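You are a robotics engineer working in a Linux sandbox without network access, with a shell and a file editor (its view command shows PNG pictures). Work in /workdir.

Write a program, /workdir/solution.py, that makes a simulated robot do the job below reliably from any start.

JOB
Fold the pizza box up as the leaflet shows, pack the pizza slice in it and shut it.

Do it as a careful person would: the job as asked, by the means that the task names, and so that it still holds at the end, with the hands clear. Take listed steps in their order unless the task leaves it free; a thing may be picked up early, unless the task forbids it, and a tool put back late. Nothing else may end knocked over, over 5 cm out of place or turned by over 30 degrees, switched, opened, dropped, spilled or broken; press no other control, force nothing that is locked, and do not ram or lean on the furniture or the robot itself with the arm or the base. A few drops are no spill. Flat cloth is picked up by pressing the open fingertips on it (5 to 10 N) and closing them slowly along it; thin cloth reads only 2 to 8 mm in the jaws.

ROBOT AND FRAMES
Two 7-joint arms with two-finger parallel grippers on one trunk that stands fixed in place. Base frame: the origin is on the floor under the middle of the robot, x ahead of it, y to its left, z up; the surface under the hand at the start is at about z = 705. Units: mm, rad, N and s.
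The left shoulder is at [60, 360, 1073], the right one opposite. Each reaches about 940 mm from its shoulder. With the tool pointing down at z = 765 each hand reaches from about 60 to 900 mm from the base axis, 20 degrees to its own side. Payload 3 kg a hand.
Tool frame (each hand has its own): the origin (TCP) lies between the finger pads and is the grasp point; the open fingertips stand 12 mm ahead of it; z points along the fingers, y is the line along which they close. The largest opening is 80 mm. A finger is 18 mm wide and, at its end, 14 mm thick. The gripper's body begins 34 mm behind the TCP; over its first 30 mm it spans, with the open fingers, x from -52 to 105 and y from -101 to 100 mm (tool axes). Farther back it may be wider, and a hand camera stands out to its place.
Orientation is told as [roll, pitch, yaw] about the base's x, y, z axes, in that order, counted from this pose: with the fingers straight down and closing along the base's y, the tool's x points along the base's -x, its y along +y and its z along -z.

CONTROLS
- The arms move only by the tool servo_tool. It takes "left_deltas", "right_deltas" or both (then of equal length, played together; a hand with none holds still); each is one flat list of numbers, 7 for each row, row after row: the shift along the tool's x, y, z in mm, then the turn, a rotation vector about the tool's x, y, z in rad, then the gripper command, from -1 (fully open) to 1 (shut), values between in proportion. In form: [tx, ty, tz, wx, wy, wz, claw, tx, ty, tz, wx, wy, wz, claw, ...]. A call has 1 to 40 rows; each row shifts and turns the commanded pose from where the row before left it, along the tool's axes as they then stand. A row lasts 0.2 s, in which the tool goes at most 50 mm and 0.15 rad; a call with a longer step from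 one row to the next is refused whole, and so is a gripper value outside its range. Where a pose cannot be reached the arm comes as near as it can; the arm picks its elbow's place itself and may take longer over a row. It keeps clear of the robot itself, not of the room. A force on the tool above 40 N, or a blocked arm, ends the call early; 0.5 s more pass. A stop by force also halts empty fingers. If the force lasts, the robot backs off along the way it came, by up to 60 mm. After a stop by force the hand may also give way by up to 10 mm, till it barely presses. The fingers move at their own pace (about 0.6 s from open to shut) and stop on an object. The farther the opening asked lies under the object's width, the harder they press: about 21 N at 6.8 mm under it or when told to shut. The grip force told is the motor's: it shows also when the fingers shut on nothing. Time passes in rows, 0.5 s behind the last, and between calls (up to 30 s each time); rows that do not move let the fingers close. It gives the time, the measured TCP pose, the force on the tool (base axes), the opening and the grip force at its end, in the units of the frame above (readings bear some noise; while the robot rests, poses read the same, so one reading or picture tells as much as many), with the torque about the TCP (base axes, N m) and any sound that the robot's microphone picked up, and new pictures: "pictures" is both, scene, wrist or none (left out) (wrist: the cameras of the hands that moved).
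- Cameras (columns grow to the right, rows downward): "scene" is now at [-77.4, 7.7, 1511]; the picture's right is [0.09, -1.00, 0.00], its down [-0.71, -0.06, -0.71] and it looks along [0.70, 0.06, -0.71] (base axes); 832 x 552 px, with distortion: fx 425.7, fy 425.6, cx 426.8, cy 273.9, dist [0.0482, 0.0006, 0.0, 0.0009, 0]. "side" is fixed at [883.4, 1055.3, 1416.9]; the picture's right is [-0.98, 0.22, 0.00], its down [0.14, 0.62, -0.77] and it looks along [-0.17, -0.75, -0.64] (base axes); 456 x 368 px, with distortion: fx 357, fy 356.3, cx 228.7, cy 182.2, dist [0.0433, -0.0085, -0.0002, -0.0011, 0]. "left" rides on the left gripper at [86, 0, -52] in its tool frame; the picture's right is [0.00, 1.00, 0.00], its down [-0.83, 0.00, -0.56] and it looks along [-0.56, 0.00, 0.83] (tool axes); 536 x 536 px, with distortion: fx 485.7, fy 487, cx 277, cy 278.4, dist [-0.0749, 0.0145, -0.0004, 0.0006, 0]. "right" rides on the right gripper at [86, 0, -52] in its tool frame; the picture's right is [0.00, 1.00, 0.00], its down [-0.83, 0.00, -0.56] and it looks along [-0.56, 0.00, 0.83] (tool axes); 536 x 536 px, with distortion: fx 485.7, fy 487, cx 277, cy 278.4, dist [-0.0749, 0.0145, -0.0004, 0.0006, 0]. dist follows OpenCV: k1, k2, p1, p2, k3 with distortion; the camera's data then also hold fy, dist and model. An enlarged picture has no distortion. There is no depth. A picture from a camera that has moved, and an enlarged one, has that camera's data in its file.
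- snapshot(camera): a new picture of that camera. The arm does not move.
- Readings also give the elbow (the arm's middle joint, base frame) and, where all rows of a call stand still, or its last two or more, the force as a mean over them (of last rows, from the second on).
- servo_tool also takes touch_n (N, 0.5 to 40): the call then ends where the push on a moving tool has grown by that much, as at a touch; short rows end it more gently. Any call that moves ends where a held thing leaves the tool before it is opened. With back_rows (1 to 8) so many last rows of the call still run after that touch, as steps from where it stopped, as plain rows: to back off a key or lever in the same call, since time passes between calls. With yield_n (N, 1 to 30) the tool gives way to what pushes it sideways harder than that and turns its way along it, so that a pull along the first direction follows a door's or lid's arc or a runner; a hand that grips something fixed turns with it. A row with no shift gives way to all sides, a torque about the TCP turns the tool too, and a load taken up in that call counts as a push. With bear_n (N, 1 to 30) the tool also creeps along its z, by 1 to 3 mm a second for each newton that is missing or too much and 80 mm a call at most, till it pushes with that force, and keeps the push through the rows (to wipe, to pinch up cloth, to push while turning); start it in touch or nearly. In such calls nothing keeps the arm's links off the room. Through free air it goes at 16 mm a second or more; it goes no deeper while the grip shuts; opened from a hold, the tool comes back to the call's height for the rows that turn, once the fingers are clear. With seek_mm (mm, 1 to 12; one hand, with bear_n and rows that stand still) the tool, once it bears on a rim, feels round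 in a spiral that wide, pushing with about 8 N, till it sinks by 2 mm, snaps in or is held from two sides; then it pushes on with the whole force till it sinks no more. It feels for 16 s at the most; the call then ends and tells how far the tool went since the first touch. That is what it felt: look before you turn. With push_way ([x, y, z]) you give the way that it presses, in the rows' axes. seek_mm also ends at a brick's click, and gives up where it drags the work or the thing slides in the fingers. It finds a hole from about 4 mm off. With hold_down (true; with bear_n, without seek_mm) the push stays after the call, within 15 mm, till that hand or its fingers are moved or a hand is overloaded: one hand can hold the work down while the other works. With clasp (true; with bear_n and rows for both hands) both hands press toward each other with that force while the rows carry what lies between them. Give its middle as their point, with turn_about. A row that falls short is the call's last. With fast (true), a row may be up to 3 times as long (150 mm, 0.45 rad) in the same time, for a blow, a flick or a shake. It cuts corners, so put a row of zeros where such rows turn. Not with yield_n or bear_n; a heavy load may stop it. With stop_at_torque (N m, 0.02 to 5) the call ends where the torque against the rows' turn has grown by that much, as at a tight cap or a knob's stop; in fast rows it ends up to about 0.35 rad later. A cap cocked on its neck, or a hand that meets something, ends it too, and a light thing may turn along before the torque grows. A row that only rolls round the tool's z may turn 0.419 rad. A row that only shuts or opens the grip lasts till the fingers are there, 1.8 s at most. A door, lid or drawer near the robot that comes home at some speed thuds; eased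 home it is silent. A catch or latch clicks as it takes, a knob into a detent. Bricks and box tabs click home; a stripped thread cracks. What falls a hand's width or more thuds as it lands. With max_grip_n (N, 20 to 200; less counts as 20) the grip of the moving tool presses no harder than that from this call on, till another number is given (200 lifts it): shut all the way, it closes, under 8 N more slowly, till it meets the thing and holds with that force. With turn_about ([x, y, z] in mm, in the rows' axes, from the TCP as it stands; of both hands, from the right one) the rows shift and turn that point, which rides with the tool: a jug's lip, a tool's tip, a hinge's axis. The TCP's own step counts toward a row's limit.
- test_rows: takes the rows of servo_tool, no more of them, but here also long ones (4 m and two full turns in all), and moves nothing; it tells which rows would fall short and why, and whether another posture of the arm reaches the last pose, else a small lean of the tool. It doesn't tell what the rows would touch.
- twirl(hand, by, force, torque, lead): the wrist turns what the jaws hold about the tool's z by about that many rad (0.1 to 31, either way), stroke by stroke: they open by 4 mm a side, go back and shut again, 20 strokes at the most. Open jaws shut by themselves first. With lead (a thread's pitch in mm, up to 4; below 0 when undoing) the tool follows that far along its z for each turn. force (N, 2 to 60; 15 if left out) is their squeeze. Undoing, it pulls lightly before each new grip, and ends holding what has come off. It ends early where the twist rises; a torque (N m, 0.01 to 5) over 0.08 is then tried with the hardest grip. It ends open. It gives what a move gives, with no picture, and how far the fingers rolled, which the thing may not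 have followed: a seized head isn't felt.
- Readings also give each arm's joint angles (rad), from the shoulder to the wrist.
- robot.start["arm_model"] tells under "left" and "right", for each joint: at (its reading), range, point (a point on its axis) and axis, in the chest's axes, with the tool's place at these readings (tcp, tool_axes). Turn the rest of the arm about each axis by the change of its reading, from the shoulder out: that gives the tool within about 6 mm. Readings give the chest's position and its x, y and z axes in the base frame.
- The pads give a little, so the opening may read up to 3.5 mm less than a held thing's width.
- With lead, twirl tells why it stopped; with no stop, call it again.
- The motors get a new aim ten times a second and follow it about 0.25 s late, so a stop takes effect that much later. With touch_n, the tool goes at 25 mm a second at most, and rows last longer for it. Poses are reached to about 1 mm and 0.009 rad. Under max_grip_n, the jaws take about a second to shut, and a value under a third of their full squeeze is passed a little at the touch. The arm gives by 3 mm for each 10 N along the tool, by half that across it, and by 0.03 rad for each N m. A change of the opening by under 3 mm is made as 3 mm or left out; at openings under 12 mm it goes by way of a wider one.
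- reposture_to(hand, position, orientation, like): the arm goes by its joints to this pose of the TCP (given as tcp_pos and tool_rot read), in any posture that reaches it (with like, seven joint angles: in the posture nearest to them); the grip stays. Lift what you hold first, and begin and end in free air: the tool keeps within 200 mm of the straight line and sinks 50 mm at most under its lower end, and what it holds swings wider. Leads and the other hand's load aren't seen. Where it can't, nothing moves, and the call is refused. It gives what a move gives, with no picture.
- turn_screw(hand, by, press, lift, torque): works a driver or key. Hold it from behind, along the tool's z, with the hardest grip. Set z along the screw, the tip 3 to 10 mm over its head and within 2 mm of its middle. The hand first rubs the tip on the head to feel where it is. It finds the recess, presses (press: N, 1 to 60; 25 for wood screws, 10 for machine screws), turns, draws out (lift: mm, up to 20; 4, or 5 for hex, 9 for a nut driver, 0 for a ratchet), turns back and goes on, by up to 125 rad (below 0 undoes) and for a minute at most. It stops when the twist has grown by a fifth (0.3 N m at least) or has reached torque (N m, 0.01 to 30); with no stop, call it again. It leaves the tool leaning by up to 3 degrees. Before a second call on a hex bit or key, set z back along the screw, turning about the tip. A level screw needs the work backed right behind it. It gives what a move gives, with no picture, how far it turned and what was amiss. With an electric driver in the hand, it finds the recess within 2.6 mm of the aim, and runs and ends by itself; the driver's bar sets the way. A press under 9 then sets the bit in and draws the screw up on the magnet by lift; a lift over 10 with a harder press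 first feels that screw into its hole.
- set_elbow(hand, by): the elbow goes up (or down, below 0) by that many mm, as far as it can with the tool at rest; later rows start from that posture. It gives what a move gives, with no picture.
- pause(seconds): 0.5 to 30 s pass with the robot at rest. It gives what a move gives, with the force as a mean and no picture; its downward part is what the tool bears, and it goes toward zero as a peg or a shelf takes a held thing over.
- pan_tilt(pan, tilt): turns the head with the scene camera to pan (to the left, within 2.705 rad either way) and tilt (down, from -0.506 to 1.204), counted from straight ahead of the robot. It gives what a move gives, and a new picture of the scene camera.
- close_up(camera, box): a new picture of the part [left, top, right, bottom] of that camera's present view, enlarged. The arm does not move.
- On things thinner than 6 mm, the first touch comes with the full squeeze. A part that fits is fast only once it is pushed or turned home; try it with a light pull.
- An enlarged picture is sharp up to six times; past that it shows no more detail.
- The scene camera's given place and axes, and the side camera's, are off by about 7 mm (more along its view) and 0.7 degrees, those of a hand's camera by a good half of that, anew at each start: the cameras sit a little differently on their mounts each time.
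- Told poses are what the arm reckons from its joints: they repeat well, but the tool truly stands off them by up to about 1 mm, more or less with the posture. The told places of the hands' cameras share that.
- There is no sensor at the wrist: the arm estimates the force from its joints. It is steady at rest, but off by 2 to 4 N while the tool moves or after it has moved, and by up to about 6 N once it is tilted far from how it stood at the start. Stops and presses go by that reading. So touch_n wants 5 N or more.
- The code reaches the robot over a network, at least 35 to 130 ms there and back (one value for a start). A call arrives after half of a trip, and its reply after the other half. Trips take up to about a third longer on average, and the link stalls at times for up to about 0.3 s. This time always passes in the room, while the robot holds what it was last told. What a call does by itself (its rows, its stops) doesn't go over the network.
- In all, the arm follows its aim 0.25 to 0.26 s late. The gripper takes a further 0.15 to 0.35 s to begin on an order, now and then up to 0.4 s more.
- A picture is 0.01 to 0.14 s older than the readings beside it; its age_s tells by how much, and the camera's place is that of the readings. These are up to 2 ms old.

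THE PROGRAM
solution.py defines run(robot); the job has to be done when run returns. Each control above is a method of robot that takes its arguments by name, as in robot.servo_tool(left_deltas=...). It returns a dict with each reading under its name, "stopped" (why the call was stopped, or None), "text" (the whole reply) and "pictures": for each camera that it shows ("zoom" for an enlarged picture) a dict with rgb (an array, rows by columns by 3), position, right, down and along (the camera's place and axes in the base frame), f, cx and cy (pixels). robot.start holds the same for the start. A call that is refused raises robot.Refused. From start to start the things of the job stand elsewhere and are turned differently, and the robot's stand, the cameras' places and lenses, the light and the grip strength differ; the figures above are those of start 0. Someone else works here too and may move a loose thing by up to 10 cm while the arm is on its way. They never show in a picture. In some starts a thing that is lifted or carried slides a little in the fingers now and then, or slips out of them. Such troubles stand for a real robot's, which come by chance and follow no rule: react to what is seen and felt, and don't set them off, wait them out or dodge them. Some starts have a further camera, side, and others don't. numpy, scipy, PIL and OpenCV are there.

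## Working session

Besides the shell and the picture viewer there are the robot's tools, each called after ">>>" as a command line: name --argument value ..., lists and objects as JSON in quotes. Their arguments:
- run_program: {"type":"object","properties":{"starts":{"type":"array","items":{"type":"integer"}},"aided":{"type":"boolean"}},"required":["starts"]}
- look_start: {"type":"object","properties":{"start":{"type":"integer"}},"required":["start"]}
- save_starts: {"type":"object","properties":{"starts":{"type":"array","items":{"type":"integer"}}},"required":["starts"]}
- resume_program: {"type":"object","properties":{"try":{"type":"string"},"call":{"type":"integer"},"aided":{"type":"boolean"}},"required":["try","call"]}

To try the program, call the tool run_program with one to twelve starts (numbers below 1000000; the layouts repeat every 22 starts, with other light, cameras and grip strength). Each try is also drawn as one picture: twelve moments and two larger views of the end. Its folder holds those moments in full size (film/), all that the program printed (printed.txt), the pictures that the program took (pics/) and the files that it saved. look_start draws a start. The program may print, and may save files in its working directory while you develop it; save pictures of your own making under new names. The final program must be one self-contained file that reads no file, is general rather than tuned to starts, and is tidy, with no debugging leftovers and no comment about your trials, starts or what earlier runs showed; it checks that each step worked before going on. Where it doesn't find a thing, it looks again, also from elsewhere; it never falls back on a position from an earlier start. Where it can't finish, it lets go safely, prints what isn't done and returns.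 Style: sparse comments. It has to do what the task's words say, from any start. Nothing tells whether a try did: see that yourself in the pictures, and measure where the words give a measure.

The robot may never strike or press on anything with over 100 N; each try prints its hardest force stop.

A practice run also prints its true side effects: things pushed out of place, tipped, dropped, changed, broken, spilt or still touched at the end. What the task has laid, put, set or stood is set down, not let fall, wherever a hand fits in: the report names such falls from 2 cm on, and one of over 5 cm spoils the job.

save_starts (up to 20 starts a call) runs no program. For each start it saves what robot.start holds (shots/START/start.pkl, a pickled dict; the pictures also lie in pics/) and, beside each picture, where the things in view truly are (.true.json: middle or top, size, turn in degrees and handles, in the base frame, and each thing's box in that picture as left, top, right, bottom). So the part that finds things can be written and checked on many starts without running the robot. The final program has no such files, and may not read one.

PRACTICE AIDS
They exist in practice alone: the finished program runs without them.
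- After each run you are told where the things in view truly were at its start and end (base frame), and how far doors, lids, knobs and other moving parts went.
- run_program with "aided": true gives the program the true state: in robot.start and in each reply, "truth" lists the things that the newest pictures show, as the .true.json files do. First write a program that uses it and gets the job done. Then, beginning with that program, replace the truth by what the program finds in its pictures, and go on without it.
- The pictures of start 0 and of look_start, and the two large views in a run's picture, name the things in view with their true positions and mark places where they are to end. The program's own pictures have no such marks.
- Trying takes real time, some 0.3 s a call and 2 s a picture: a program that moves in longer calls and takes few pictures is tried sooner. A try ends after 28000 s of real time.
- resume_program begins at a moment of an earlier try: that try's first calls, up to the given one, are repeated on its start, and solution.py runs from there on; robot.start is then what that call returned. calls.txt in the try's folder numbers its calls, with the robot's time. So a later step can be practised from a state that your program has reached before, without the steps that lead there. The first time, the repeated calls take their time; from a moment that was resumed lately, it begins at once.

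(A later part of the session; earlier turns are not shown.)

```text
truly, at the start (base frame, mm): pizza box middle [615.0, 35.0, 706.0], turned -19.0 degrees; pizza slice middle [605.0, -288.0, 726.0], turned -69.0 degrees; pizza box inside top [615.0, 36.0, 708.0], turned -19.0 degrees; pizza plate middle [610.0, -286.0, 714.0], turned -69.0 degrees; pizza box left back ear middle [547.0, 164.0, 706.0], turned to 0.0 degrees (shut 90.0, open 0.0); pizza box left side middle [514.0, 69.0, 706.0], turned to -0.0 degrees (shut 90.0, open 0.0); pizza box left lid wing middle [592.0, 260.0, 706.0], turned to 0.0 degrees (shut 90.0, open 0.0); pizza box inner wall middle [560.0, -125.0, 706.0], turned to -0.0 degrees (shut 90.0, open 0.0); pizza box back wall middle [648.0, 133.0, 706.0], turned to -0.0 degrees (shut 90.0, open 0.0); pizza box left front ear middle [482.0, -26.0, 706.0], turned to -0.0 degrees (shut 90.0, open 0.0); pizza box wall top middle [571.0, -95.0, 706.0], turned to -0.0 degrees (shut 90.0, open 0.0); pizza box lid middle [680.0, 226.0, 706.0], turned to 0.0 degrees (shut 90.0, open 0.0); pizza box front wall middle [581.0, -63.0, 706.0], turned to -0.0 degrees (shut 90.0, open 0.0); pizza box right front ear middle [683.0, -94.0, 706.0], turned to -0.0 degrees (shut 90.0, open 0.0); pizza box right back ear middle [747.0, 96.0, 706.0], turned to 0.0 degrees (shut 90.0, open 0.0); pizza box right side middle [715.0, 1.0, 706.0], turned to -0.0 degrees (shut 90.0, open 0.0)
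truly, at the end (base frame, mm): pizza box middle [615.0, 35.0, 706.0], turned -19.0 degrees; pizza slice middle [605.0, -288.0, 726.0], turned -69.0 degrees; pizza box inside top [615.0, 36.0, 708.0], turned -19.0 degrees; pizza plate middle [610.0, -286.0, 714.0], turned -69.0 degrees; pizza box left back ear middle [547.0, 164.0, 706.0], turned to 0.0 degrees (shut 90.0, open 0.0); pizza box left side middle [514.0, 69.0, 706.0], turned to -0.0 degrees (shut 90.0, open 0.0); pizza box left lid wing middle [592.0, 260.0, 706.0], turned to 0.0 degrees (shut 90.0, open 0.0); pizza box inner wall middle [560.0, -125.0, 706.0], turned to -0.0 degrees (shut 90.0, open 0.0); pizza box back wall middle [648.0, 133.0, 706.0], turned to -0.0 degrees (shut 90.0, open 0.0); pizza box left front ear middle [482.0, -26.0, 706.0], turned to -0.0 degrees (shut 90.0, open 0.0); pizza box wall top middle [571.0, -95.0, 706.0], turned to -0.0 degrees (shut 90.0, open 0.0); pizza box lid middle [680.0, 226.0, 706.0], turned to 0.0 degrees (shut 90.0, open 0.0); pizza box front wall middle [581.0, -63.0, 706.0], turned to -0.0 degrees (shut 90.0, open 0.0); pizza box right front ear middle [683.0, -94.0, 706.0], turned to -0.0 degrees (shut 90.0, open 0.0); pizza box right back ear middle [747.0, 96.0, 706.0], turned to 0.0 degrees (shut 90.0, open 0.0); pizza box right side middle [715.0, 1.0, 706.0], turned to -0.0 degrees (shut 90.0, open 0.0)
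truly, parts that move: pizza box left back ear turns from 90 (shut) to 0 (open) degrees: 0 at the start, 0 to 0 on the way, 0 at the end; pizza box left side turns from 90 (shut) to 0 (open) degrees: -0 at the start, -0 to -0 on the way, -0 at the end; pizza box left lid wing turns from 90 (shut) to 0 (open) degrees: 0 at the start, 0 to 0 on the way, 0 at the end; pizza box inner wall turns from 90 (shut) to 0 (open) degrees: -0 at the start, -0 to -0 on the way, -0 at the end; pizza box back wall turns from 90 (shut) to 0 (open) degrees: -0 at the start, -0 to -0 on the way, -0 at the end; pizza box left front ear turns from 90 (shut) to 0 (open) degrees: -0 at the start, -0 to -0 on the way, -0 at the end; pizza box wall top turns from 90 (shut) to 0 (open) degrees: -0 at the start, -0 to -0 on the way, -0 at the end; pizza box lid turns from 90 (shut) to 0 (open) degrees: 0 at the start, 0 to 0 on the way, 0 at the end

[0] Traceback (most recent call last):
  File "<frozen runpy>", line 203, in _run_module_as_main
  File "<frozen runpy>", line 88, in _run_code
  File "solution.py", line 1041, in run
    if not attempt(job, step):
           ~~~~~~~^^^^^^^^^^^
  File "solution.py", line 1030, in attempt
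    step()
    ~~~~^^
  File "solution.py", line 1094, in g
    f()
    ~^^
  File "solution.py", line 1113, in survey
    super().survey(); T=true_state(s.now)[0]; print('edge',round(s.edge),'plate',s.plate.round(),T.get('pizza plate',{}).get('centre'),end=' ')
    ~~~~~~~~~~~~~~^^
  File "solution.py", line 618, in survey
    if not self.locate(self.view('left'), PANELS, 170):
                       ~~~~~~~~~^^^^^^^^
  File "solution.py", line 1098, in view
    v=super().view(hand); s.k+=1; T,a,p=true_state(s.now)
  File "solution.py", line 580, in view
    self.now = self.robot.snapshot(camera=hand)
               ~~~~~~~~~~~~~~~~~~~^^^^^^^^^^^^^
  File "solution.py", line 1080, in call
    s.note(s.n,r['t'],name[:4],'<'.join(N[:2]),*[f"{h[0]} tip {f1(frame(j.pose)[0].T@(vec(*r[h+'_tcp_pos'])+Rotation.from_euler('xyz',r[h+'_tool_rot']).as_matrix()@DOWN@TIP-frame(j.pose)[1]))} F {f1(frame(j.pose)[0].T@r[h+'_contact_force'])} g {r[h+'_finger_gap']}" for h in hs],*[f'{n}={v:.0f}' for n,v in new.items()],'' if p is None else '@'+f1(p),'!'+ex[:150] if ex.strip() and name!='snapshot' else '')
               ~^^^^^
KeyError: 't'

start 49: the program crashed; ended at 0 s after 1 calls; force stops 0; side effects: none; picture: runs/044_start49/film.png
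truly, at the start (base frame, mm): pizza box middle [637.0, 255.0, 706.0], turned 14.0 degrees; pizza slice middle [630.0, -77.0, 726.0], turned -93.0 degrees; pizza box inside top [637.0, 257.0, 708.0], turned 14.0 degrees; pizza plate middle [635.0, -77.0, 714.0], turned -93.0 degrees; pizza box left back ear middle [511.0, 327.0, 706.0], turned to 0.0 degrees (shut 90.0, open 0.0); pizza box left side middle [534.0, 230.0, 706.0], turned to -0.0 degrees (shut 90.0, open 0.0); pizza box left lid wing middle [497.0, 433.0, 706.0], turned to 0.0 degrees (shut 90.0, open 0.0); pizza box back wall middle [613.0, 356.0, 706.0], turned to -0.0 degrees (shut 90.0, open 0.0); pizza box lid middle [589.0, 452.0, 706.0], turned to 0.0 degrees (shut 90.0, open 0.0); pizza box left front ear middle [558.0, 133.0, 706.0], turned to -0.0 degrees (shut 90.0, open 0.0); pizza box inner wall middle [677.0, 91.0, 706.0], turned to -0.0 degrees (shut 90.0, open 0.0); pizza box wall top middle [670.0, 122.0, 706.0], turned to -0.0 degrees (shut 90.0, open 0.0); pizza box lid flap middle [567.0, 543.0, 706.0], turned to 0.0 degrees (shut 90.0, open 0.0); pizza box front wall middle [662.0, 154.0, 706.0], turned to -0.0 degrees (shut 90.0, open 0.0); pizza box right back ear middle [716.0, 378.0, 706.0], turned to 0.0 degrees (shut 90.0, open 0.0); pizza box right lid wing middle [680.0, 477.0, 706.0], turned to 0.0 degrees (shut 90.0, open 0.0)
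truly, at the end (base frame, mm): pizza box middle [637.0, 255.0, 706.0], turned 14.0 degrees; pizza slice middle [630.0, -77.0, 726.0], turned -93.0 degrees; pizza box inside top [637.0, 257.0, 708.0], turned 14.0 degrees; pizza plate middle [635.0, -77.0, 714.0], turned -93.0 degrees; pizza box left back ear middle [511.0, 327.0, 706.0], turned to 0.0 degrees (shut 90.0, open 0.0); pizza box left side middle [534.0, 230.0, 706.0], turned to -0.0 degrees (shut 90.0, open 0.0); pizza box left lid wing middle [497.0, 433.0, 706.0], turned to 0.0 degrees (shut 90.0, open 0.0); pizza box back wall middle [613.0, 356.0, 706.0], turned to -0.0 degrees (shut 90.0, open 0.0); pizza box lid middle [589.0, 452.0, 706.0], turned to 0.0 degrees (shut 90.0, open 0.0); pizza box left front ear middle [558.0, 133.0, 706.0], turned to -0.0 degrees (shut 90.0, open 0.0); pizza box inner wall middle [677.0, 91.0, 706.0], turned to -0.0 degrees (shut 90.0, open 0.0); pizza box wall top middle [670.0, 122.0, 706.0], turned to -0.0 degrees (shut 90.0, open 0.0); pizza box lid flap middle [567.0, 543.0, 706.0], turned to 0.0 degrees (shut 90.0, open 0.0); pizza box front wall middle [662.0, 154.0, 706.0], turned to -0.0 degrees (shut 90.0, open 0.0); pizza box right back ear middle [716.0, 378.0, 706.0], turned to 0.0 degrees (shut 90.0, open 0.0); pizza box right lid wing middle [680.0, 477.0, 706.0], turned to 0.0 degrees (shut 90.0, open 0.0)
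truly, parts that move: pizza box left back ear turns from 90 (shut) to 0 (open) degrees: 0 at the start, 0 to 0 on the way, 0 at the end; pizza box left side turns from 90 (shut) to 0 (open) degrees: -0 at the start, -0 to -0 on the way, -0 at the end; pizza box left lid wing turns from 90 (shut) to 0 (open) degrees: 0 at the start, 0 to 0 on the way, 0 at the end; pizza box back wall turns from 90 (shut) to 0 (open) degrees: -0 at the start, -0 to -0 on the way, -0 at the end; pizza box lid turns from 90 (shut) to 0 (open) degrees: 0 at the start, 0 to 0 on the way, 0 at the end; pizza box left front ear turns from 90 (shut) to 0 (open) degrees: -0 at the start, -0 to -0 on the way, -0 at the end; pizza box inner wall turns from 90 (shut) to 0 (open) degrees: -0 at the start, -0 to -0 on the way, -0 at the end; pizza box wall top turns from 90 (shut) to 0 (open) degrees: -0 at the start, -0 to -0 on the way, -0 at the end

[0] Traceback (most recent call last):
  File "<frozen runpy>", line 203, in _run_module_as_main
  File "<frozen runpy>", line 88, in _run_code
  File "solution.py", line 1041, in run
    if not attempt(job, step):
           ~~~~~~~^^^^^^^^^^^
  File "solution.py", line 1030, in attempt
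    step()
    ~~~~^^
  File "solution.py", line 1094, in g
    f()
    ~^^
  File "solution.py", line 1113, in survey
    super().survey(); T=true_state(s.now)[0]; print('edge',round(s.edge),'plate',s.plate.round(),T.get('pizza plate',{}).get('centre'),end=' ')
    ~~~~~~~~~~~~~~^^
  File "solution.py", line 618, in survey
    if not self.locate(self.view('left'), PANELS, 170):
                       ~~~~~~~~~^^^^^^^^
  File "solution.py", line 1098, in view
    v=super().view(hand); s.k+=1; T,a,p=true_state(s.now)
  File "solution.py", line 580, in view
    self.now = self.robot.snapshot(camera=hand)
               ~~~~~~~~~~~~~~~~~~~^^^^^^^^^^^^^
  File "solution.py", line 1080, in call
    s.note(s.n,r['t'],name[:4],'<'.join(N[:2]),*[f"{h[0]} tip {f1(frame(j.pose)[0].T@(vec(*r[h+'_tcp_pos'])+Rotation.from_euler('xyz',r[h+'_tool_rot']).as_matrix()@DOWN@TIP-frame(j.pose)[1]))} F {f1(frame(j.pose)[0].T@r[h+'_contact_force'])} g {r[h+'_finger_gap']}" for h in hs],*[f'{n}={v:.0f}' for n,v in new.items()],'' if p is None else '@'+f1(p),'!'+ex[:150] if ex.strip() and name!='snapshot' else '')
               ~^^^^^
KeyError: 't'

start 50: the program crashed; ended at 0 s after 1 calls; force stops 0; side effects: none; picture: runs/044_start50/film.png
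truly, at the start (base frame, mm): pizza box middle [727.0, 214.0, 706.0], turned 19.0 degrees; pizza slice middle [752.0, -138.0, 726.0], turned -75.0 degrees; pizza box inside top [727.0, 216.0, 708.0], turned 19.0 degrees; pizza box left back ear middle [594.0, 274.0, 706.0], turned to 0.0 degrees (shut 90.0, open 0.0); pizza box left lid wing middle [571.0, 377.0, 706.0], turned to 0.0 degrees (shut 90.0, open 0.0); pizza box left side middle [627.0, 179.0, 706.0], turned to -0.0 degrees (shut 90.0, open 0.0); pizza box back wall middle [693.0, 312.0, 706.0], turned to -0.0 degrees (shut 90.0, open 0.0); pizza box lid middle [661.0, 405.0, 706.0], turned to 0.0 degrees (shut 90.0, open 0.0); pizza box lid flap middle [630.0, 493.0, 706.0], turned to 0.0 degrees (shut 90.0, open 0.0); pizza box left front ear middle [660.0, 85.0, 706.0], turned to -0.0 degrees (shut 90.0, open 0.0); pizza box right lid wing middle [749.0, 439.0, 706.0], turned to 0.0 degrees (shut 90.0, open 0.0); pizza plate middle [756.0, -137.0, 714.0], turned -75.0 degrees; pizza box right back ear middle [795.0, 343.0, 706.0], turned to 0.0 degrees (shut 90.0, open 0.0); pizza box front wall middle [761.0, 116.0, 706.0], turned to -0.0 degrees (shut 90.0, open 0.0); pizza box right side middle [828.0, 249.0, 706.0], turned to -0.0 degrees (shut 90.0, open 0.0); pizza box wall top middle [772.0, 85.0, 706.0], turned to -0.0 degrees (shut 90.0, open 0.0)
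truly, at the end (base frame, mm): pizza box middle [727.0, 214.0, 706.0], turned 19.0 degrees; pizza slice middle [752.0, -138.0, 726.0], turned -75.0 degrees; pizza box inside top [727.0, 216.0, 708.0], turned 19.0 degrees; pizza box left back ear middle [594.0, 274.0, 706.0], turned to 0.0 degrees (shut 90.0, open 0.0); pizza box left lid wing middle [571.0, 377.0, 706.0], turned to 0.0 degrees (shut 90.0, open 0.0); pizza box left side middle [627.0, 179.0, 706.0], turned to -0.0 degrees (shut 90.0, open 0.0); pizza box back wall middle [693.0, 312.0, 706.0], turned to -0.0 degrees (shut 90.0, open 0.0); pizza box lid middle [661.0, 405.0, 706.0], turned to 0.0 degrees (shut 90.0, open 0.0); pizza box lid flap middle [630.0, 493.0, 706.0], turned to 0.0 degrees (shut 90.0, open 0.0); pizza box left front ear middle [660.0, 85.0, 706.0], turned to -0.0 degrees (shut 90.0, open 0.0); pizza box right lid wing middle [749.0, 439.0, 706.0], turned to 0.0 degrees (shut 90.0, open 0.0); pizza plate middle [756.0, -137.0, 714.0], turned -75.0 degrees; pizza box right back ear middle [795.0, 343.0, 706.0], turned to 0.0 degrees (shut 90.0, open 0.0); pizza box front wall middle [761.0, 116.0, 706.0], turned to -0.0 degrees (shut 90.0, open 0.0); pizza box right side middle [828.0, 249.0, 706.0], turned to -0.0 degrees (shut 90.0, open 0.0); pizza box wall top middle [772.0, 85.0, 706.0], turned to -0.0 degrees (shut 90.0, open 0.0)
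truly, parts that move: pizza box left back ear turns from 90 (shut) to 0 (open) degrees: 0 at the start, 0 to 0 on the way, 0 at the end; pizza box left lid wing turns from 90 (shut) to 0 (open) degrees: 0 at the start, 0 to 0 on the way, 0 at the end; pizza box left side turns from 90 (shut) to 0 (open) degrees: -0 at the start, -0 to -0 on the way, -0 at the end; pizza box back wall turns from 90 (shut) to 0 (open) degrees: -0 at the start, -0 to -0 on the way, -0 at the end; pizza box lid turns from 90 (shut) to 0 (open) degrees: 0 at the start, 0 to 0 on the way, 0 at the end; pizza box lid flap turns from 90 (shut) to 0 (open) degrees: 0 at the start, 0 to 0 on the way, 0 at the end; pizza box left front ear turns from 90 (shut) to 0 (open) degrees: -0 at the start, -0 to -0 on the way, -0 at the end; pizza box right lid wing turns from 90 (shut) to 0 (open) degrees: 0 at the start, 0 to 0 on the way, 0 at the end

[0] Traceback (most recent call last):
  File "<frozen runpy>", line 203, in _run_module_as_main
  File "<frozen runpy>", line 88, in _run_code
  File "solution.py", line 1041, in run
    if not attempt(job, step):
           ~~~~~~~^^^^^^^^^^^
  File "solution.py", line 1030, in attempt
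    step()
    ~~~~^^
  File "solution.py", line 1094, in g
    f()
    ~^^
  File "solution.py", line 1113, in survey
    super().survey(); T=true_state(s.now)[0]; print('edge',round(s.edge),'plate',s.plate.round(),T.get('pizza plate',{}).get('centre'),end=' ')
    ~~~~~~~~~~~~~~^^
  File "solution.py", line 618, in survey
    if not self.locate(self.view('left'), PANELS, 170):
                       ~~~~~~~~~^^^^^^^^
  File "solution.py", line 1098, in view
    v=super().view(hand); s.k+=1; T,a,p=true_state(s.now)
  File "solution.py", line 580, in view
    self.now = self.robot.snapshot(camera=hand)
               ~~~~~~~~~~~~~~~~~~~^^^^^^^^^^^^^
  File "solution.py", line 1080, in call
    s.note(s.n,r['t'],name[:4],'<'.join(N[:2]),*[f"{h[0]} tip {f1(frame(j.pose)[0].T@(vec(*r[h+'_tcp_pos'])+Rotation.from_euler('xyz',r[h+'_tool_rot']).as_matrix()@DOWN@TIP-frame(j.pose)[1]))} F {f1(frame(j.pose)[0].T@r[h+'_contact_force'])} g {r[h+'_finger_gap']}" for h in hs],*[f'{n}={v:.0f}' for n,v in new.items()],'' if p is None else '@'+f1(p),'!'+ex[:150] if ex.strip() and name!='snapshot' else '')
               ~^^^^^
KeyError: 't'

start 52: the program crashed; ended at 0 s after 1 calls; force stops 0; side effects: none; picture: runs/044_start52/film.png
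truly, at the start (base frame, mm): pizza box middle [630.0, 131.0, 706.0], turned 10.0 degrees; pizza slice middle [586.0, -232.0, 726.0], turned -85.0 degrees; pizza box inside top [630.0, 133.0, 708.0], turned 10.0 degrees; pizza box back wall middle [612.0, 234.0, 706.0], turned to -0.0 degrees (shut 90.0, open 0.0); pizza box right back ear middle [717.0, 248.0, 706.0], turned to 0.0 degrees (shut 90.0, open 0.0); pizza box lid middle [595.0, 331.0, 706.0], turned to 0.0 degrees (shut 90.0, open 0.0); pizza box right lid wing middle [688.0, 350.0, 706.0], turned to 0.0 degrees (shut 90.0, open 0.0); pizza box left back ear middle [508.0, 212.0, 706.0], turned to 0.0 degrees (shut 90.0, open 0.0); pizza box right side middle [735.0, 150.0, 706.0], turned to -0.0 degrees (shut 90.0, open 0.0); pizza box left lid wing middle [502.0, 318.0, 706.0], turned to 0.0 degrees (shut 90.0, open 0.0); pizza plate middle [590.0, -232.0, 714.0], turned -85.0 degrees; pizza box left side middle [525.0, 113.0, 706.0], turned to -0.0 degrees (shut 90.0, open 0.0); pizza box lid flap middle [579.0, 423.0, 706.0], turned to 0.0 degrees (shut 90.0, open 0.0); pizza box inner wall middle [659.0, -35.0, 706.0], turned to -0.0 degrees (shut 90.0, open 0.0); pizza box front wall middle [648.0, 29.0, 706.0], turned to -0.0 degrees (shut 90.0, open 0.0); pizza box right front ear middle [752.0, 51.0, 706.0], turned to -0.0 degrees (shut 90.0, open 0.0)
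truly, at the end (base frame, mm): pizza box middle [630.0, 131.0, 706.0], turned 10.0 degrees; pizza slice middle [586.0, -232.0, 726.0], turned -85.0 degrees; pizza box inside top [630.0, 133.0, 708.0], turned 10.0 degrees; pizza box back wall middle [612.0, 234.0, 706.0], turned to -0.0 degrees (shut 90.0, open 0.0); pizza box right back ear middle [717.0, 248.0, 706.0], turned to 0.0 degrees (shut 90.0, open 0.0); pizza box lid middle [595.0, 331.0, 706.0], turned to 0.0 degrees (shut 90.0, open 0.0); pizza box right lid wing middle [688.0, 350.0, 706.0], turned to 0.0 degrees (shut 90.0, open 0.0); pizza box left back ear middle [508.0, 212.0, 706.0], turned to 0.0 degrees (shut 90.0, open 0.0); pizza box right side middle [735.0, 150.0, 706.0], turned to -0.0 degrees (shut 90.0, open 0.0); pizza box left lid wing middle [502.0, 318.0, 706.0], turned to 0.0 degrees (shut 90.0, open 0.0); pizza plate middle [590.0, -232.0, 714.0], turned -85.0 degrees; pizza box left side middle [525.0, 113.0, 706.0], turned to -0.0 degrees (shut 90.0, open 0.0); pizza box lid flap middle [579.0, 423.0, 706.0], turned to 0.0 degrees (shut 90.0, open 0.0); pizza box inner wall middle [659.0, -35.0, 706.0], turned to -0.0 degrees (shut 90.0, open 0.0); pizza box front wall middle [648.0, 29.0, 706.0], turned to -0.0 degrees (shut 90.0, open 0.0); pizza box right front ear middle [752.0, 51.0, 706.0], turned to -0.0 degrees (shut 90.0, open 0.0)
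truly, parts that move: pizza box back wall turns from 90 (shut) to 0 (open) degrees: -0 at the start, -0 to -0 on the way, -0 at the end; pizza box right back ear turns from 90 (shut) to 0 (open) degrees: 0 at the start, 0 to 0 on the way, 0 at the end; pizza box lid turns from 90 (shut) to 0 (open) degrees: 0 at the start, 0 to 0 on the way, 0 at the end; pizza box right lid wing turns from 90 (shut) to 0 (open) degrees: 0 at the start, 0 to 0 on the way, 0 at the end; pizza box left back ear turns from 90 (shut) to 0 (open) degrees: 0 at the start, 0 to 0 on the way, 0 at the end; pizza box right side turns from 90 (shut) to 0 (open) degrees: -0 at the start, -0 to -0 on the way, -0 at the end; pizza box left lid wing turns from 90 (shut) to 0 (open) degrees: 0 at the start, 0 to 0 on the way, 0 at the end; pizza box left side turns from 90 (shut) to 0 (open) degrees: -0 at the start, -0 to -0 on the way, -0 at the end

[0] Traceback (most recent call last):
  File "<frozen runpy>", line 203, in _run_module_as_main
  File "<frozen runpy>", line 88, in _run_code
  File "solution.py", line 1041, in run
    if not attempt(job, step):
           ~~~~~~~^^^^^^^^^^^
  File "solution.py", line 1030, in attempt
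    step()
    ~~~~^^
  File "solution.py", line 1094, in g
    f()
    ~^^
  File "solution.py", line 1113, in survey
    super().survey(); T=true_state(s.now)[0]; print('edge',round(s.edge),'plate',s.plate.round(),T.get('pizza plate',{}).get('centre'),end=' ')
    ~~~~~~~~~~~~~~^^
  File "solution.py", line 618, in survey
    if not self.locate(self.view('left'), PANELS, 170):
                       ~~~~~~~~~^^^^^^^^
  File "solution.py", line 1098, in view
    v=super().view(hand); s.k+=1; T,a,p=true_state(s.now)
  File "solution.py", line 580, in view
    self.now = self.robot.snapshot(camera=hand)
               ~~~~~~~~~~~~~~~~~~~^^^^^^^^^^^^^
  File "solution.py", line 1080, in call
    s.note(s.n,r['t'],name[:4],'<'.join(N[:2]),*[f"{h[0]} tip {f1(frame(j.pose)[0].T@(vec(*r[h+'_tcp_pos'])+Rotation.from_euler('xyz',r[h+'_tool_rot']).as_matrix()@DOWN@TIP-frame(j.pose)[1]))} F {f1(frame(j.pose)[0].T@r[h+'_contact_force'])} g {r[h+'_finger_gap']}" for h in hs],*[f'{n}={v:.0f}' for n,v in new.items()],'' if p is None else '@'+f1(p),'!'+ex[:150] if ex.strip() and name!='snapshot' else '')
               ~^^^^^
KeyError: 't'

start 54: the program crashed; ended at 0 s after 1 calls; force stops 0; side effects: none; picture: runs/044_start54/film.png
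truly, at the start (base frame, mm): pizza box middle [609.0, 229.0, 706.0], turned 5.0 degrees; pizza slice middle [569.0, -84.0, 726.0], turned -86.0 degrees; pizza box inside top [609.0, 230.0, 708.0], turned 5.0 degrees; pizza plate middle [573.0, -84.0, 714.0], turned -86.0 degrees; pizza box left back ear middle [494.0, 318.0, 706.0], turned to 0.0 degrees (shut 90.0, open 0.0); pizza box left side middle [503.0, 219.0, 706.0], turned to -0.0 degrees (shut 90.0, open 0.0); pizza box back wall middle [599.0, 332.0, 706.0], turned to -0.0 degrees (shut 90.0, open 0.0); pizza box left lid wing middle [496.0, 424.0, 706.0], turned to 0.0 degrees (shut 90.0, open 0.0); pizza box left front ear middle [513.0, 119.0, 706.0], turned to -0.0 degrees (shut 90.0, open 0.0); pizza box lid middle [590.0, 430.0, 706.0], turned to 0.0 degrees (shut 90.0, open 0.0); pizza box front wall middle [619.0, 125.0, 706.0], turned to -0.0 degrees (shut 90.0, open 0.0); pizza box inner wall middle [625.0, 60.0, 706.0], turned to -0.0 degrees (shut 90.0, open 0.0); pizza box right back ear middle [705.0, 338.0, 706.0], turned to 0.0 degrees (shut 90.0, open 0.0); pizza box right side middle [715.0, 239.0, 706.0], turned to -0.0 degrees (shut 90.0, open 0.0); pizza box wall top middle [622.0, 92.0, 706.0], turned to -0.0 degrees (shut 90.0, open 0.0); pizza box right lid wing middle [683.0, 442.0, 706.0], turned to 0.0 degrees (shut 90.0, open 0.0)
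truly, at the end (base frame, mm): pizza box middle [609.0, 229.0, 706.0], turned 5.0 degrees; pizza slice middle [569.0, -84.0, 726.0], turned -86.0 degrees; pizza box inside top [609.0, 230.0, 708.0], turned 5.0 degrees; pizza plate middle [573.0, -84.0, 714.0], turned -86.0 degrees; pizza box left back ear middle [494.0, 318.0, 706.0], turned to 0.0 degrees (shut 90.0, open 0.0); pizza box left side middle [503.0, 219.0, 706.0], turned to -0.0 degrees (shut 90.0, open 0.0); pizza box back wall middle [599.0, 332.0, 706.0], turned to -0.0 degrees (shut 90.0, open 0.0); pizza box left lid wing middle [496.0, 424.0, 706.0], turned to 0.0 degrees (shut 90.0, open 0.0); pizza box left front ear middle [513.0, 119.0, 706.0], turned to -0.0 degrees (shut 90.0, open 0.0); pizza box lid middle [590.0, 430.0, 706.0], turned to 0.0 degrees (shut 90.0, open 0.0); pizza box front wall middle [619.0, 125.0, 706.0], turned to -0.0 degrees (shut 90.0, open 0.0); pizza box inner wall middle [625.0, 60.0, 706.0], turned to -0.0 degrees (shut 90.0, open 0.0); pizza box right back ear middle [705.0, 338.0, 706.0], turned to 0.0 degrees (shut 90.0, open 0.0); pizza box right side middle [715.0, 239.0, 706.0], turned to -0.0 degrees (shut 90.0, open 0.0); pizza box wall top middle [622.0, 92.0, 706.0], turned to -0.0 degrees (shut 90.0, open 0.0); pizza box right lid wing middle [683.0, 442.0, 706.0], turned to 0.0 degrees (shut 90.0, open 0.0)
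truly, parts that move: pizza box left back ear turns from 90 (shut) to 0 (open) degrees: 0 at the start, 0 to 0 on the way, 0 at the end; pizza box left side turns from 90 (shut) to 0 (open) degrees: -0 at the start, -0 to -0 on the way, -0 at the end; pizza box back wall turns from 90 (shut) to 0 (open) degrees: -0 at the start, -0 to -0 on the way, -0 at the end; pizza box left lid wing turns from 90 (shut) to 0 (open) degrees: 0 at the start, 0 to 0 on the way, 0 at the end; pizza box left front ear turns from 90 (shut) to 0 (open) degrees: -0 at the start, -0 to -0 on the way, -0 at the end; pizza box lid turns from 90 (shut) to 0 (open) degrees: 0 at the start, 0 to 0 on the way, 0 at the end; pizza box front wall turns from 90 (shut) to 0 (open) degrees: -0 at the start, -0 to -0 on the way, -0 at the end; pizza box inner wall turns from 90 (shut) to 0 (open) degrees: -0 at the start, -0 to -0 on the way, -0 at the end

[0] Traceback (most recent call last):
  File "<frozen runpy>", line 203, in _run_module_as_main
  File "<frozen runpy>", line 88, in _run_code
  File "solution.py", line 1041, in run
    if not attempt(job, step):
           ~~~~~~~^^^^^^^^^^^
  File "solution.py", line 1030, in attempt
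    step()
    ~~~~^^
  File "solution.py", line 1094, in g
    f()
    ~^^
  File "solution.py", line 1113, in survey
    super().survey(); T=true_state(s.now)[0]; print('edge',round(s.edge),'plate',s.plate.round(),T.get('pizza plate',{}).get('centre'),end=' ')
    ~~~~~~~~~~~~~~^^
  File "solution.py", line 618, in survey
    if not self.locate(self.view('left'), PANELS, 170):
                       ~~~~~~~~~^^^^^^^^
  File "solution.py", line 1098, in view
    v=super().view(hand); s.k+=1; T,a,p=true_state(s.now)
  File "solution.py", line 580, in view
    self.now = self.robot.snapshot(camera=hand)
               ~~~~~~~~~~~~~~~~~~~^^^^^^^^^^^^^
  File "solution.py", line 1080, in call
    s.note(s.n,r['t'],name[:4],'<'.join(N[:2]),*[f"{h[0]} tip {f1(frame(j.pose)[0].T@(vec(*r[h+'_tcp_pos'])+Rotation.from_euler('xyz',r[h+'_tool_rot']).as_matrix()@DOWN@TIP-frame(j.pose)[1]))} F {f1(frame(j.pose)[0].T@r[h+'_contact_force'])} g {r[h+'_finger_gap']}" for h in hs],*[f'{n}={v:.0f}' for n,v in new.items()],'' if p is None else '@'+f1(p),'!'+ex[:150] if ex.strip() and name!='snapshot' else '')
               ~^^^^^
KeyError: 't'

start 56: the program crashed; ended at 0 s after 1 calls; force stops 0; side effects: none; picture: runs/044_start56/film.png
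truly, at the start (base frame, mm): pizza box middle [601.0, 223.0, 706.0], turned 26.0 degrees; pizza slice middle [560.0, -74.0, 726.0], turned -89.0 degrees; pizza box inside top [601.0, 225.0, 708.0], turned 26.0 degrees; pizza plate middle [565.0, -74.0, 714.0], turned -89.0 degrees; pizza box back wall middle [557.0, 317.0, 706.0], turned to -0.0 degrees (shut 90.0, open 0.0); pizza box right back ear middle [654.0, 359.0, 706.0], turned to 0.0 degrees (shut 90.0, open 0.0); pizza box right lid wing middle [598.0, 449.0, 706.0], turned to 0.0 degrees (shut 90.0, open 0.0); pizza box lid middle [514.0, 406.0, 706.0], turned to 0.0 degrees (shut 90.0, open 0.0); pizza box right side middle [697.0, 269.0, 706.0], turned to -0.0 degrees (shut 90.0, open 0.0); pizza box left lid wing middle [428.0, 368.0, 706.0], turned to 0.0 degrees (shut 90.0, open 0.0); pizza box lid flap middle [474.0, 490.0, 706.0], turned to 0.0 degrees (shut 90.0, open 0.0); pizza box left back ear middle [463.0, 268.0, 706.0], turned to 0.0 degrees (shut 90.0, open 0.0); coffee mill middle [740.0, -370.0, 788.0], turned -90.0 degrees; coffee mill drawer middle [718.0, -370.0, 737.0], slid to 0.0 (shut 0.0, open 75.0); pizza box left side middle [506.0, 177.0, 706.0], turned to -0.0 degrees (shut 90.0, open 0.0); pizza box inner wall middle [675.0, 71.0, 706.0], turned to -0.0 degrees (shut 90.0, open 0.0)
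truly, at the end (base frame, mm): pizza box middle [601.0, 223.0, 706.0], turned 26.0 degrees; pizza slice middle [560.0, -74.0, 726.0], turned -89.0 degrees; pizza box inside top [601.0, 225.0, 708.0], turned 26.0 degrees; pizza plate middle [565.0, -74.0, 714.0], turned -89.0 degrees; pizza box back wall middle [557.0, 317.0, 706.0], turned to -0.0 degrees (shut 90.0, open 0.0); pizza box right back ear middle [654.0, 359.0, 706.0], turned to 0.0 degrees (shut 90.0, open 0.0); pizza box right lid wing middle [598.0, 449.0, 706.0], turned to 0.0 degrees (shut 90.0, open 0.0); pizza box lid middle [514.0, 406.0, 706.0], turned to 0.0 degrees (shut 90.0, open 0.0); pizza box right side middle [697.0, 269.0, 706.0], turned to -0.0 degrees (shut 90.0, open 0.0); pizza box left lid wing middle [428.0, 368.0, 706.0], turned to 0.0 degrees (shut 90.0, open 0.0); pizza box lid flap middle [474.0, 490.0, 706.0], turned to 0.0 degrees (shut 90.0, open 0.0); pizza box left back ear middle [463.0, 268.0, 706.0], turned to 0.0 degrees (shut 90.0, open 0.0); coffee mill middle [740.0, -370.0, 788.0], turned -90.0 degrees; coffee mill drawer middle [718.0, -370.0, 737.0], slid to 0.0 (shut 0.0, open 75.0); pizza box left side middle [506.0, 177.0, 706.0], turned to -0.0 degrees (shut 90.0, open 0.0); pizza box inner wall middle [675.0, 71.0, 706.0], turned to -0.0 degrees (shut 90.0, open 0.0)
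truly, parts that move: pizza box back wall turns from 90 (shut) to 0 (open) degrees: -0 at the start, -0 to -0 on the way, -0 at the end; pizza box right back ear turns from 90 (shut) to 0 (open) degrees: 0 at the start, 0 to 0 on the way, 0 at the end; pizza box right lid wing turns from 90 (shut) to 0 (open) degrees: 0 at the start, 0 to 0 on the way, 0 at the end; pizza box lid turns from 90 (shut) to 0 (open) degrees: 0 at the start, 0 to 0 on the way, 0 at the end; pizza box right side turns from 90 (shut) to 0 (open) degrees: -0 at the start, -0 to -0 on the way, -0 at the end; pizza box left lid wing turns from 90 (shut) to 0 (open) degrees: 0 at the start, 0 to 0 on the way, 0 at the end; pizza box lid flap turns from 90 (shut) to 0 (open) degrees: 0 at the start, 0 to 0 on the way, 0 at the end; pizza box left back ear turns from 90 (shut) to 0 (open) degrees: 0 at the start, 0 to 0 on the way, 0 at the end

[0] Traceback (most recent call last):
  File "<frozen runpy>", line 203, in _run_module_as_main
  File "<frozen runpy>", line 88, in _run_code
  File "solution.py", line 1041, in run
    if not attempt(job, step):
           ~~~~~~~^^^^^^^^^^^
  File "solution.py", line 1030, in attempt
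    step()
    ~~~~^^
  File "solution.py", line 1094, in g
    f()
    ~^^
  File "solution.py", line 1113, in survey
    super().survey(); T=true_state(s.now)[0]; print('edge',round(s.edge),'plate',s.plate.round(),T.get('pizza plate',{}).get('centre'),end=' ')
    ~~~~~~~~~~~~~~^^
  File "solution.py", line 618, in survey
    if not self.locate(self.view('left'), PANELS, 170):
                       ~~~~~~~~~^^^^^^^^
  File "solution.py", line 1098, in view
    v=super().view(hand); s.k+=1; T,a,p=true_state(s.now)
  File "solution.py", line 580, in view
    self.now = self.robot.snapshot(camera=hand)
               ~~~~~~~~~~~~~~~~~~~^^^^^^^^^^^^^
  File "solution.py", line 1080, in call
    s.note(s.n,r['t'],name[:4],'<'.join(N[:2]),*[f"{h[0]} tip {f1(frame(j.pose)[0].T@(vec(*r[h+'_tcp_pos'])+Rotation.from_euler('xyz',r[h+'_tool_rot']).as_matrix()@DOWN@TIP-frame(j.pose)[1]))} F {f1(frame(j.pose)[0].T@r[h+'_contact_force'])} g {r[h+'_finger_gap']}" for h in hs],*[f'{n}={v:.0f}' for n,v in new.items()],'' if p is None else '@'+f1(p),'!'+ex[:150] if ex.strip() and name!='snapshot' else '')
               ~^^^^^
KeyError: 't'

start 58: the program crashed; ended at 0 s after 1 calls; force stops 0; side effects: none; picture: runs/044_start58/film.png
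truly, at the start (base frame, mm): pizza box middle [577.0, 104.0, 706.0], turned 28.0 degrees; pizza slice middle [599.0, -220.0, 726.0], turned -93.0 degrees; pizza box inside top [577.0, 105.0, 708.0], turned 28.0 degrees; pizza plate middle [604.0, -220.0, 714.0], turned -93.0 degrees; pizza box back wall middle [529.0, 196.0, 706.0], turned to -0.0 degrees (shut 90.0, open 0.0); pizza box left back ear middle [437.0, 143.0, 706.0], turned to 0.0 degrees (shut 90.0, open 0.0); pizza box left side middle [483.0, 55.0, 706.0], turned to -0.0 degrees (shut 90.0, open 0.0); pizza box lid middle [484.0, 283.0, 706.0], turned to 0.0 degrees (shut 90.0, open 0.0); pizza box left front ear middle [530.0, -34.0, 706.0], turned to -0.0 degrees (shut 90.0, open 0.0); pizza box left lid wing middle [399.0, 242.0, 706.0], turned to 0.0 degrees (shut 90.0, open 0.0); pizza box right back ear middle [625.0, 242.0, 706.0], turned to 0.0 degrees (shut 90.0, open 0.0); pizza box right side middle [672.0, 153.0, 706.0], turned to -0.0 degrees (shut 90.0, open 0.0); pizza box right lid wing middle [565.0, 330.0, 706.0], turned to 0.0 degrees (shut 90.0, open 0.0); pizza box front wall middle [626.0, 12.0, 706.0], turned to -0.0 degrees (shut 90.0, open 0.0); pizza box inner wall middle [656.0, -46.0, 706.0], turned to -0.0 degrees (shut 90.0, open 0.0); pizza box lid flap middle [440.0, 366.0, 706.0], turned to -0.0 degrees (shut 90.0, open 0.0)
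truly, at the end (base frame, mm): pizza box middle [577.0, 104.0, 706.0], turned 28.0 degrees; pizza slice middle [599.0, -220.0, 726.0], turned -93.0 degrees; pizza box inside top [577.0, 105.0, 708.0], turned 28.0 degrees; pizza plate middle [604.0, -220.0, 714.0], turned -93.0 degrees; pizza box back wall middle [529.0, 196.0, 706.0], turned to -0.0 degrees (shut 90.0, open 0.0); pizza box left back ear middle [437.0, 143.0, 706.0], turned to 0.0 degrees (shut 90.0, open 0.0); pizza box left side middle [483.0, 55.0, 706.0], turned to -0.0 degrees (shut 90.0, open 0.0); pizza box lid middle [484.0, 283.0, 706.0], turned to 0.0 degrees (shut 90.0, open 0.0); pizza box left front ear middle [530.0, -34.0, 706.0], turned to -0.0 degrees (shut 90.0, open 0.0); pizza box left lid wing middle [399.0, 242.0, 706.0], turned to 0.0 degrees (shut 90.0, open 0.0); pizza box right back ear middle [625.0, 242.0, 706.0], turned to 0.0 degrees (shut 90.0, open 0.0); pizza box right side middle [672.0, 153.0, 706.0], turned to -0.0 degrees (shut 90.0, open 0.0); pizza box right lid wing middle [565.0, 330.0, 706.0], turned to 0.0 degrees (shut 90.0, open 0.0); pizza box front wall middle [626.0, 12.0, 706.0], turned to -0.0 degrees (shut 90.0, open 0.0); pizza box inner wall middle [656.0, -46.0, 706.0], turned to -0.0 degrees (shut 90.0, open 0.0); pizza box lid flap middle [440.0, 366.0, 706.0], turned to -0.0 degrees (shut 90.0, open 0.0)
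truly, parts that move: pizza box back wall turns from 90 (shut) to 0 (open) degrees: -0 at the start, -0 to -0 on the way, -0 at the end; pizza box left back ear turns from 90 (shut) to 0 (open) degrees: 0 at the start, 0 to 0 on the way, 0 at the end; pizza box left side turns from 90 (shut) to 0 (open) degrees: -0 at the start, -0 to -0 on the way, -0 at the end; pizza box lid turns from 90 (shut) to 0 (open) degrees: 0 at the start, 0 to 0 on the way, 0 at the end; pizza box left front ear turns from 90 (shut) to 0 (open) degrees: -0 at the start, -0 to -0 on the way, -0 at the end; pizza box left lid wing turns from 90 (shut) to 0 (open) degrees: 0 at the start, 0 to 0 on the way, 0 at the end; pizza box right back ear turns from 90 (shut) to 0 (open) degrees: 0 at the start, 0 to 0 on the way, 0 at the end; pizza box right side turns from 90 (shut) to 0 (open) degrees: -0 at the start, -0 to -0 on the way, -0 at the end

[0] Traceback (most recent call last):
  File "<frozen runpy>", line 203, in _run_module_as_main
  File "<frozen runpy>", line 88, in _run_code
  File "solution.py", line 1041, in run
    if not attempt(job, step):
           ~~~~~~~^^^^^^^^^^^
  File "solution.py", line 1030, in attempt
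    step()
    ~~~~^^
  File "solution.py", line 1094, in g
    f()
    ~^^
  File "solution.py", line 1113, in survey
    super().survey(); T=true_state(s.now)[0]; print('edge',round(s.edge),'plate',s.plate.round(),T.get('pizza plate',{}).get('centre'),end=' ')
    ~~~~~~~~~~~~~~^^
  File "solution.py", line 618, in survey
    if not self.locate(self.view('left'), PANELS, 170):
                       ~~~~~~~~~^^^^^^^^
  File "solution.py", line 1098, in view
    v=super().view(hand); s.k+=1; T,a,p=true_state(s.now)
  File "solution.py", line 580, in view
    self.now = self.robot.snapshot(camera=hand)
               ~~~~~~~~~~~~~~~~~~~^^^^^^^^^^^^^
  File "solution.py", line 1080, in call
    s.note(s.n,r['t'],name[:4],'<'.join(N[:2]),*[f"{h[0]} tip {f1(frame(j.pose)[0].T@(vec(*r[h+'_tcp_pos'])+Rotation.from_euler('xyz',r[h+'_tool_rot']).as_matrix()@DOWN@TIP-frame(j.pose)[1]))} F {f1(frame(j.pose)[0].T@r[h+'_contact_force'])} g {r[h+'_finger_gap']}" for h in hs],*[f'{n}={v:.0f}' for n,v in new.items()],'' if p is None else '@'+f1(p),'!'+ex[:150] if ex.strip() and name!='snapshot' else '')
               ~^^^^^
KeyError: 't'

start 61: the program crashed; ended at 0 s after 1 calls; force stops 0; side effects: none; picture: runs/044_start61/film.png
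truly, at the start (base frame, mm): pizza box middle [729.0, 169.0, 706.0], turned -17.0 degrees; pizza slice middle [769.0, -116.0, 726.0], turned -97.0 degrees; pizza box inside top [730.0, 171.0, 708.0], turned -17.0 degrees; pizza box left back ear middle [658.0, 297.0, 706.0], turned to 0.0 degrees (shut 90.0, open 0.0); pizza box left side middle [628.0, 201.0, 706.0], turned to -0.0 degrees (shut 90.0, open 0.0); pizza box left lid wing middle [701.0, 394.0, 706.0], turned to 0.0 degrees (shut 90.0, open 0.0); pizza box left front ear middle [598.0, 106.0, 706.0], turned to -0.0 degrees (shut 90.0, open 0.0); pizza box inner wall middle [678.0, 8.0, 706.0], turned to -0.0 degrees (shut 90.0, open 0.0); pizza box back wall middle [760.0, 268.0, 706.0], turned to -0.0 degrees (shut 90.0, open 0.0); pizza box wall top middle [688.0, 39.0, 706.0], turned to -0.0 degrees (shut 90.0, open 0.0); pizza plate middle [774.0, -117.0, 714.0], turned -97.0 degrees; pizza box lid middle [790.0, 362.0, 706.0], turned to 0.0 degrees (shut 90.0, open 0.0); pizza box front wall middle [698.0, 70.0, 706.0], turned to -0.0 degrees (shut 90.0, open 0.0); pizza box lid flap middle [818.0, 452.0, 706.0], turned to 0.0 degrees (shut 90.0, open 0.0); pizza box right front ear middle [800.0, 42.0, 706.0], turned to -0.0 degrees (shut 90.0, open 0.0); pizza box right back ear middle [860.0, 233.0, 706.0], turned to 0.0 degrees (shut 90.0, open 0.0)
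truly, at the end (base frame, mm): pizza box middle [729.0, 169.0, 706.0], turned -17.0 degrees; pizza slice middle [769.0, -116.0, 726.0], turned -97.0 degrees; pizza box inside top [730.0, 171.0, 708.0], turned -17.0 degrees; pizza box left back ear middle [658.0, 297.0, 706.0], turned to 0.0 degrees (shut 90.0, open 0.0); pizza box left side middle [628.0, 201.0, 706.0], turned to -0.0 degrees (shut 90.0, open 0.0); pizza box left lid wing middle [701.0, 394.0, 706.0], turned to 0.0 degrees (shut 90.0, open 0.0); pizza box left front ear middle [598.0, 106.0, 706.0], turned to -0.0 degrees (shut 90.0, open 0.0); pizza box inner wall middle [678.0, 8.0, 706.0], turned to -0.0 degrees (shut 90.0, open 0.0); pizza box back wall middle [760.0, 268.0, 706.0], turned to -0.0 degrees (shut 90.0, open 0.0); pizza box wall top middle [688.0, 39.0, 706.0], turned to -0.0 degrees (shut 90.0, open 0.0); pizza plate middle [774.0, -117.0, 714.0], turned -97.0 degrees; pizza box lid middle [790.0, 362.0, 706.0], turned to 0.0 degrees (shut 90.0, open 0.0); pizza box front wall middle [698.0, 70.0, 706.0], turned to -0.0 degrees (shut 90.0, open 0.0); pizza box lid flap middle [818.0, 452.0, 706.0], turned to 0.0 degrees (shut 90.0, open 0.0); pizza box right front ear middle [800.0, 42.0, 706.0], turned to -0.0 degrees (shut 90.0, open 0.0); pizza box right back ear middle [860.0, 233.0, 706.0], turned to 0.0 degrees (shut 90.0, open 0.0)
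truly, parts that move: pizza box left back ear turns from 90 (shut) to 0 (open) degrees: 0 at the start, 0 to 0 on the way, 0 at the end; pizza box left side turns from 90 (shut) to 0 (open) degrees: -0 at the start, -0 to -0 on the way, -0 at the end; pizza box left lid wing turns from 90 (shut) to 0 (open) degrees: 0 at the start, 0 to 0 on the way, 0 at the end; pizza box left front ear turns from 90 (shut) to 0 (open) degrees: -0 at the start, -0 to -0 on the way, -0 at the end; pizza box inner wall turns from 90 (shut) to 0 (open) degrees: -0 at the start, -0 to -0 on the way, -0 at the end; pizza box back wall turns from 90 (shut) to 0 (open) degrees: -0 at the start, -0 to -0 on the way, -0 at the end; pizza box wall top turns from 90 (shut) to 0 (open) degrees: -0 at the start, -0 to -0 on the way, -0 at the end; pizza box lid turns from 90 (shut) to 0 (open) degrees: 0 at the start, 0 to 0 on the way, 0 at the end

[0] Traceback (most recent call last):
  File "<frozen runpy>", line 203, in _run_module_as_main
  File "<frozen runpy>", line 88, in _run_code
  File "solution.py", line 1041, in run
    if not attempt(job, step):
           ~~~~~~~^^^^^^^^^^^
  File "solution.py", line 1030, in attempt
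    step()
    ~~~~^^
  File "solution.py", line 1094, in g
    f()
    ~^^
  File "solution.py", line 1113, in survey
    super().survey(); T=true_state(s.now)[0]; print('edge',round(s.edge),'plate',s.plate.round(),T.get('pizza plate',{}).get('centre'),end=' ')
    ~~~~~~~~~~~~~~^^
  File "solution.py", line 618, in survey
    if not self.locate(self.view('left'), PANELS, 170):
                       ~~~~~~~~~^^^^^^^^
  File "solution.py", line 1098, in view
    v=super().view(hand); s.k+=1; T,a,p=true_state(s.now)
  File "solution.py", line 580, in view
    self.now = self.robot.snapshot(camera=hand)
               ~~~~~~~~~~~~~~~~~~~^^^^^^^^^^^^^
  File "solution.py", line 1080, in call
    s.note(s.n,r['t'],name[:4],'<'.join(N[:2]),*[f"{h[0]} tip {f1(frame(j.pose)[0].T@(vec(*r[h+'_tcp_pos'])+Rotation.from_euler('xyz',r[h+'_tool_rot']).as_matrix()@DOWN@TIP-frame(j.pose)[1]))} F {f1(frame(j.pose)[0].T@r[h+'_contact_force'])} g {r[h+'_finger_gap']}" for h in hs],*[f'{n}={v:.0f}' for n,v in new.items()],'' if p is None else '@'+f1(p),'!'+ex[:150] if ex.strip() and name!='snapshot' else '')
               ~^^^^^
KeyError: 't'

start 62: the program crashed; ended at 0 s after 1 calls; force stops 0; side effects: none; picture: runs/044_start62/film.png
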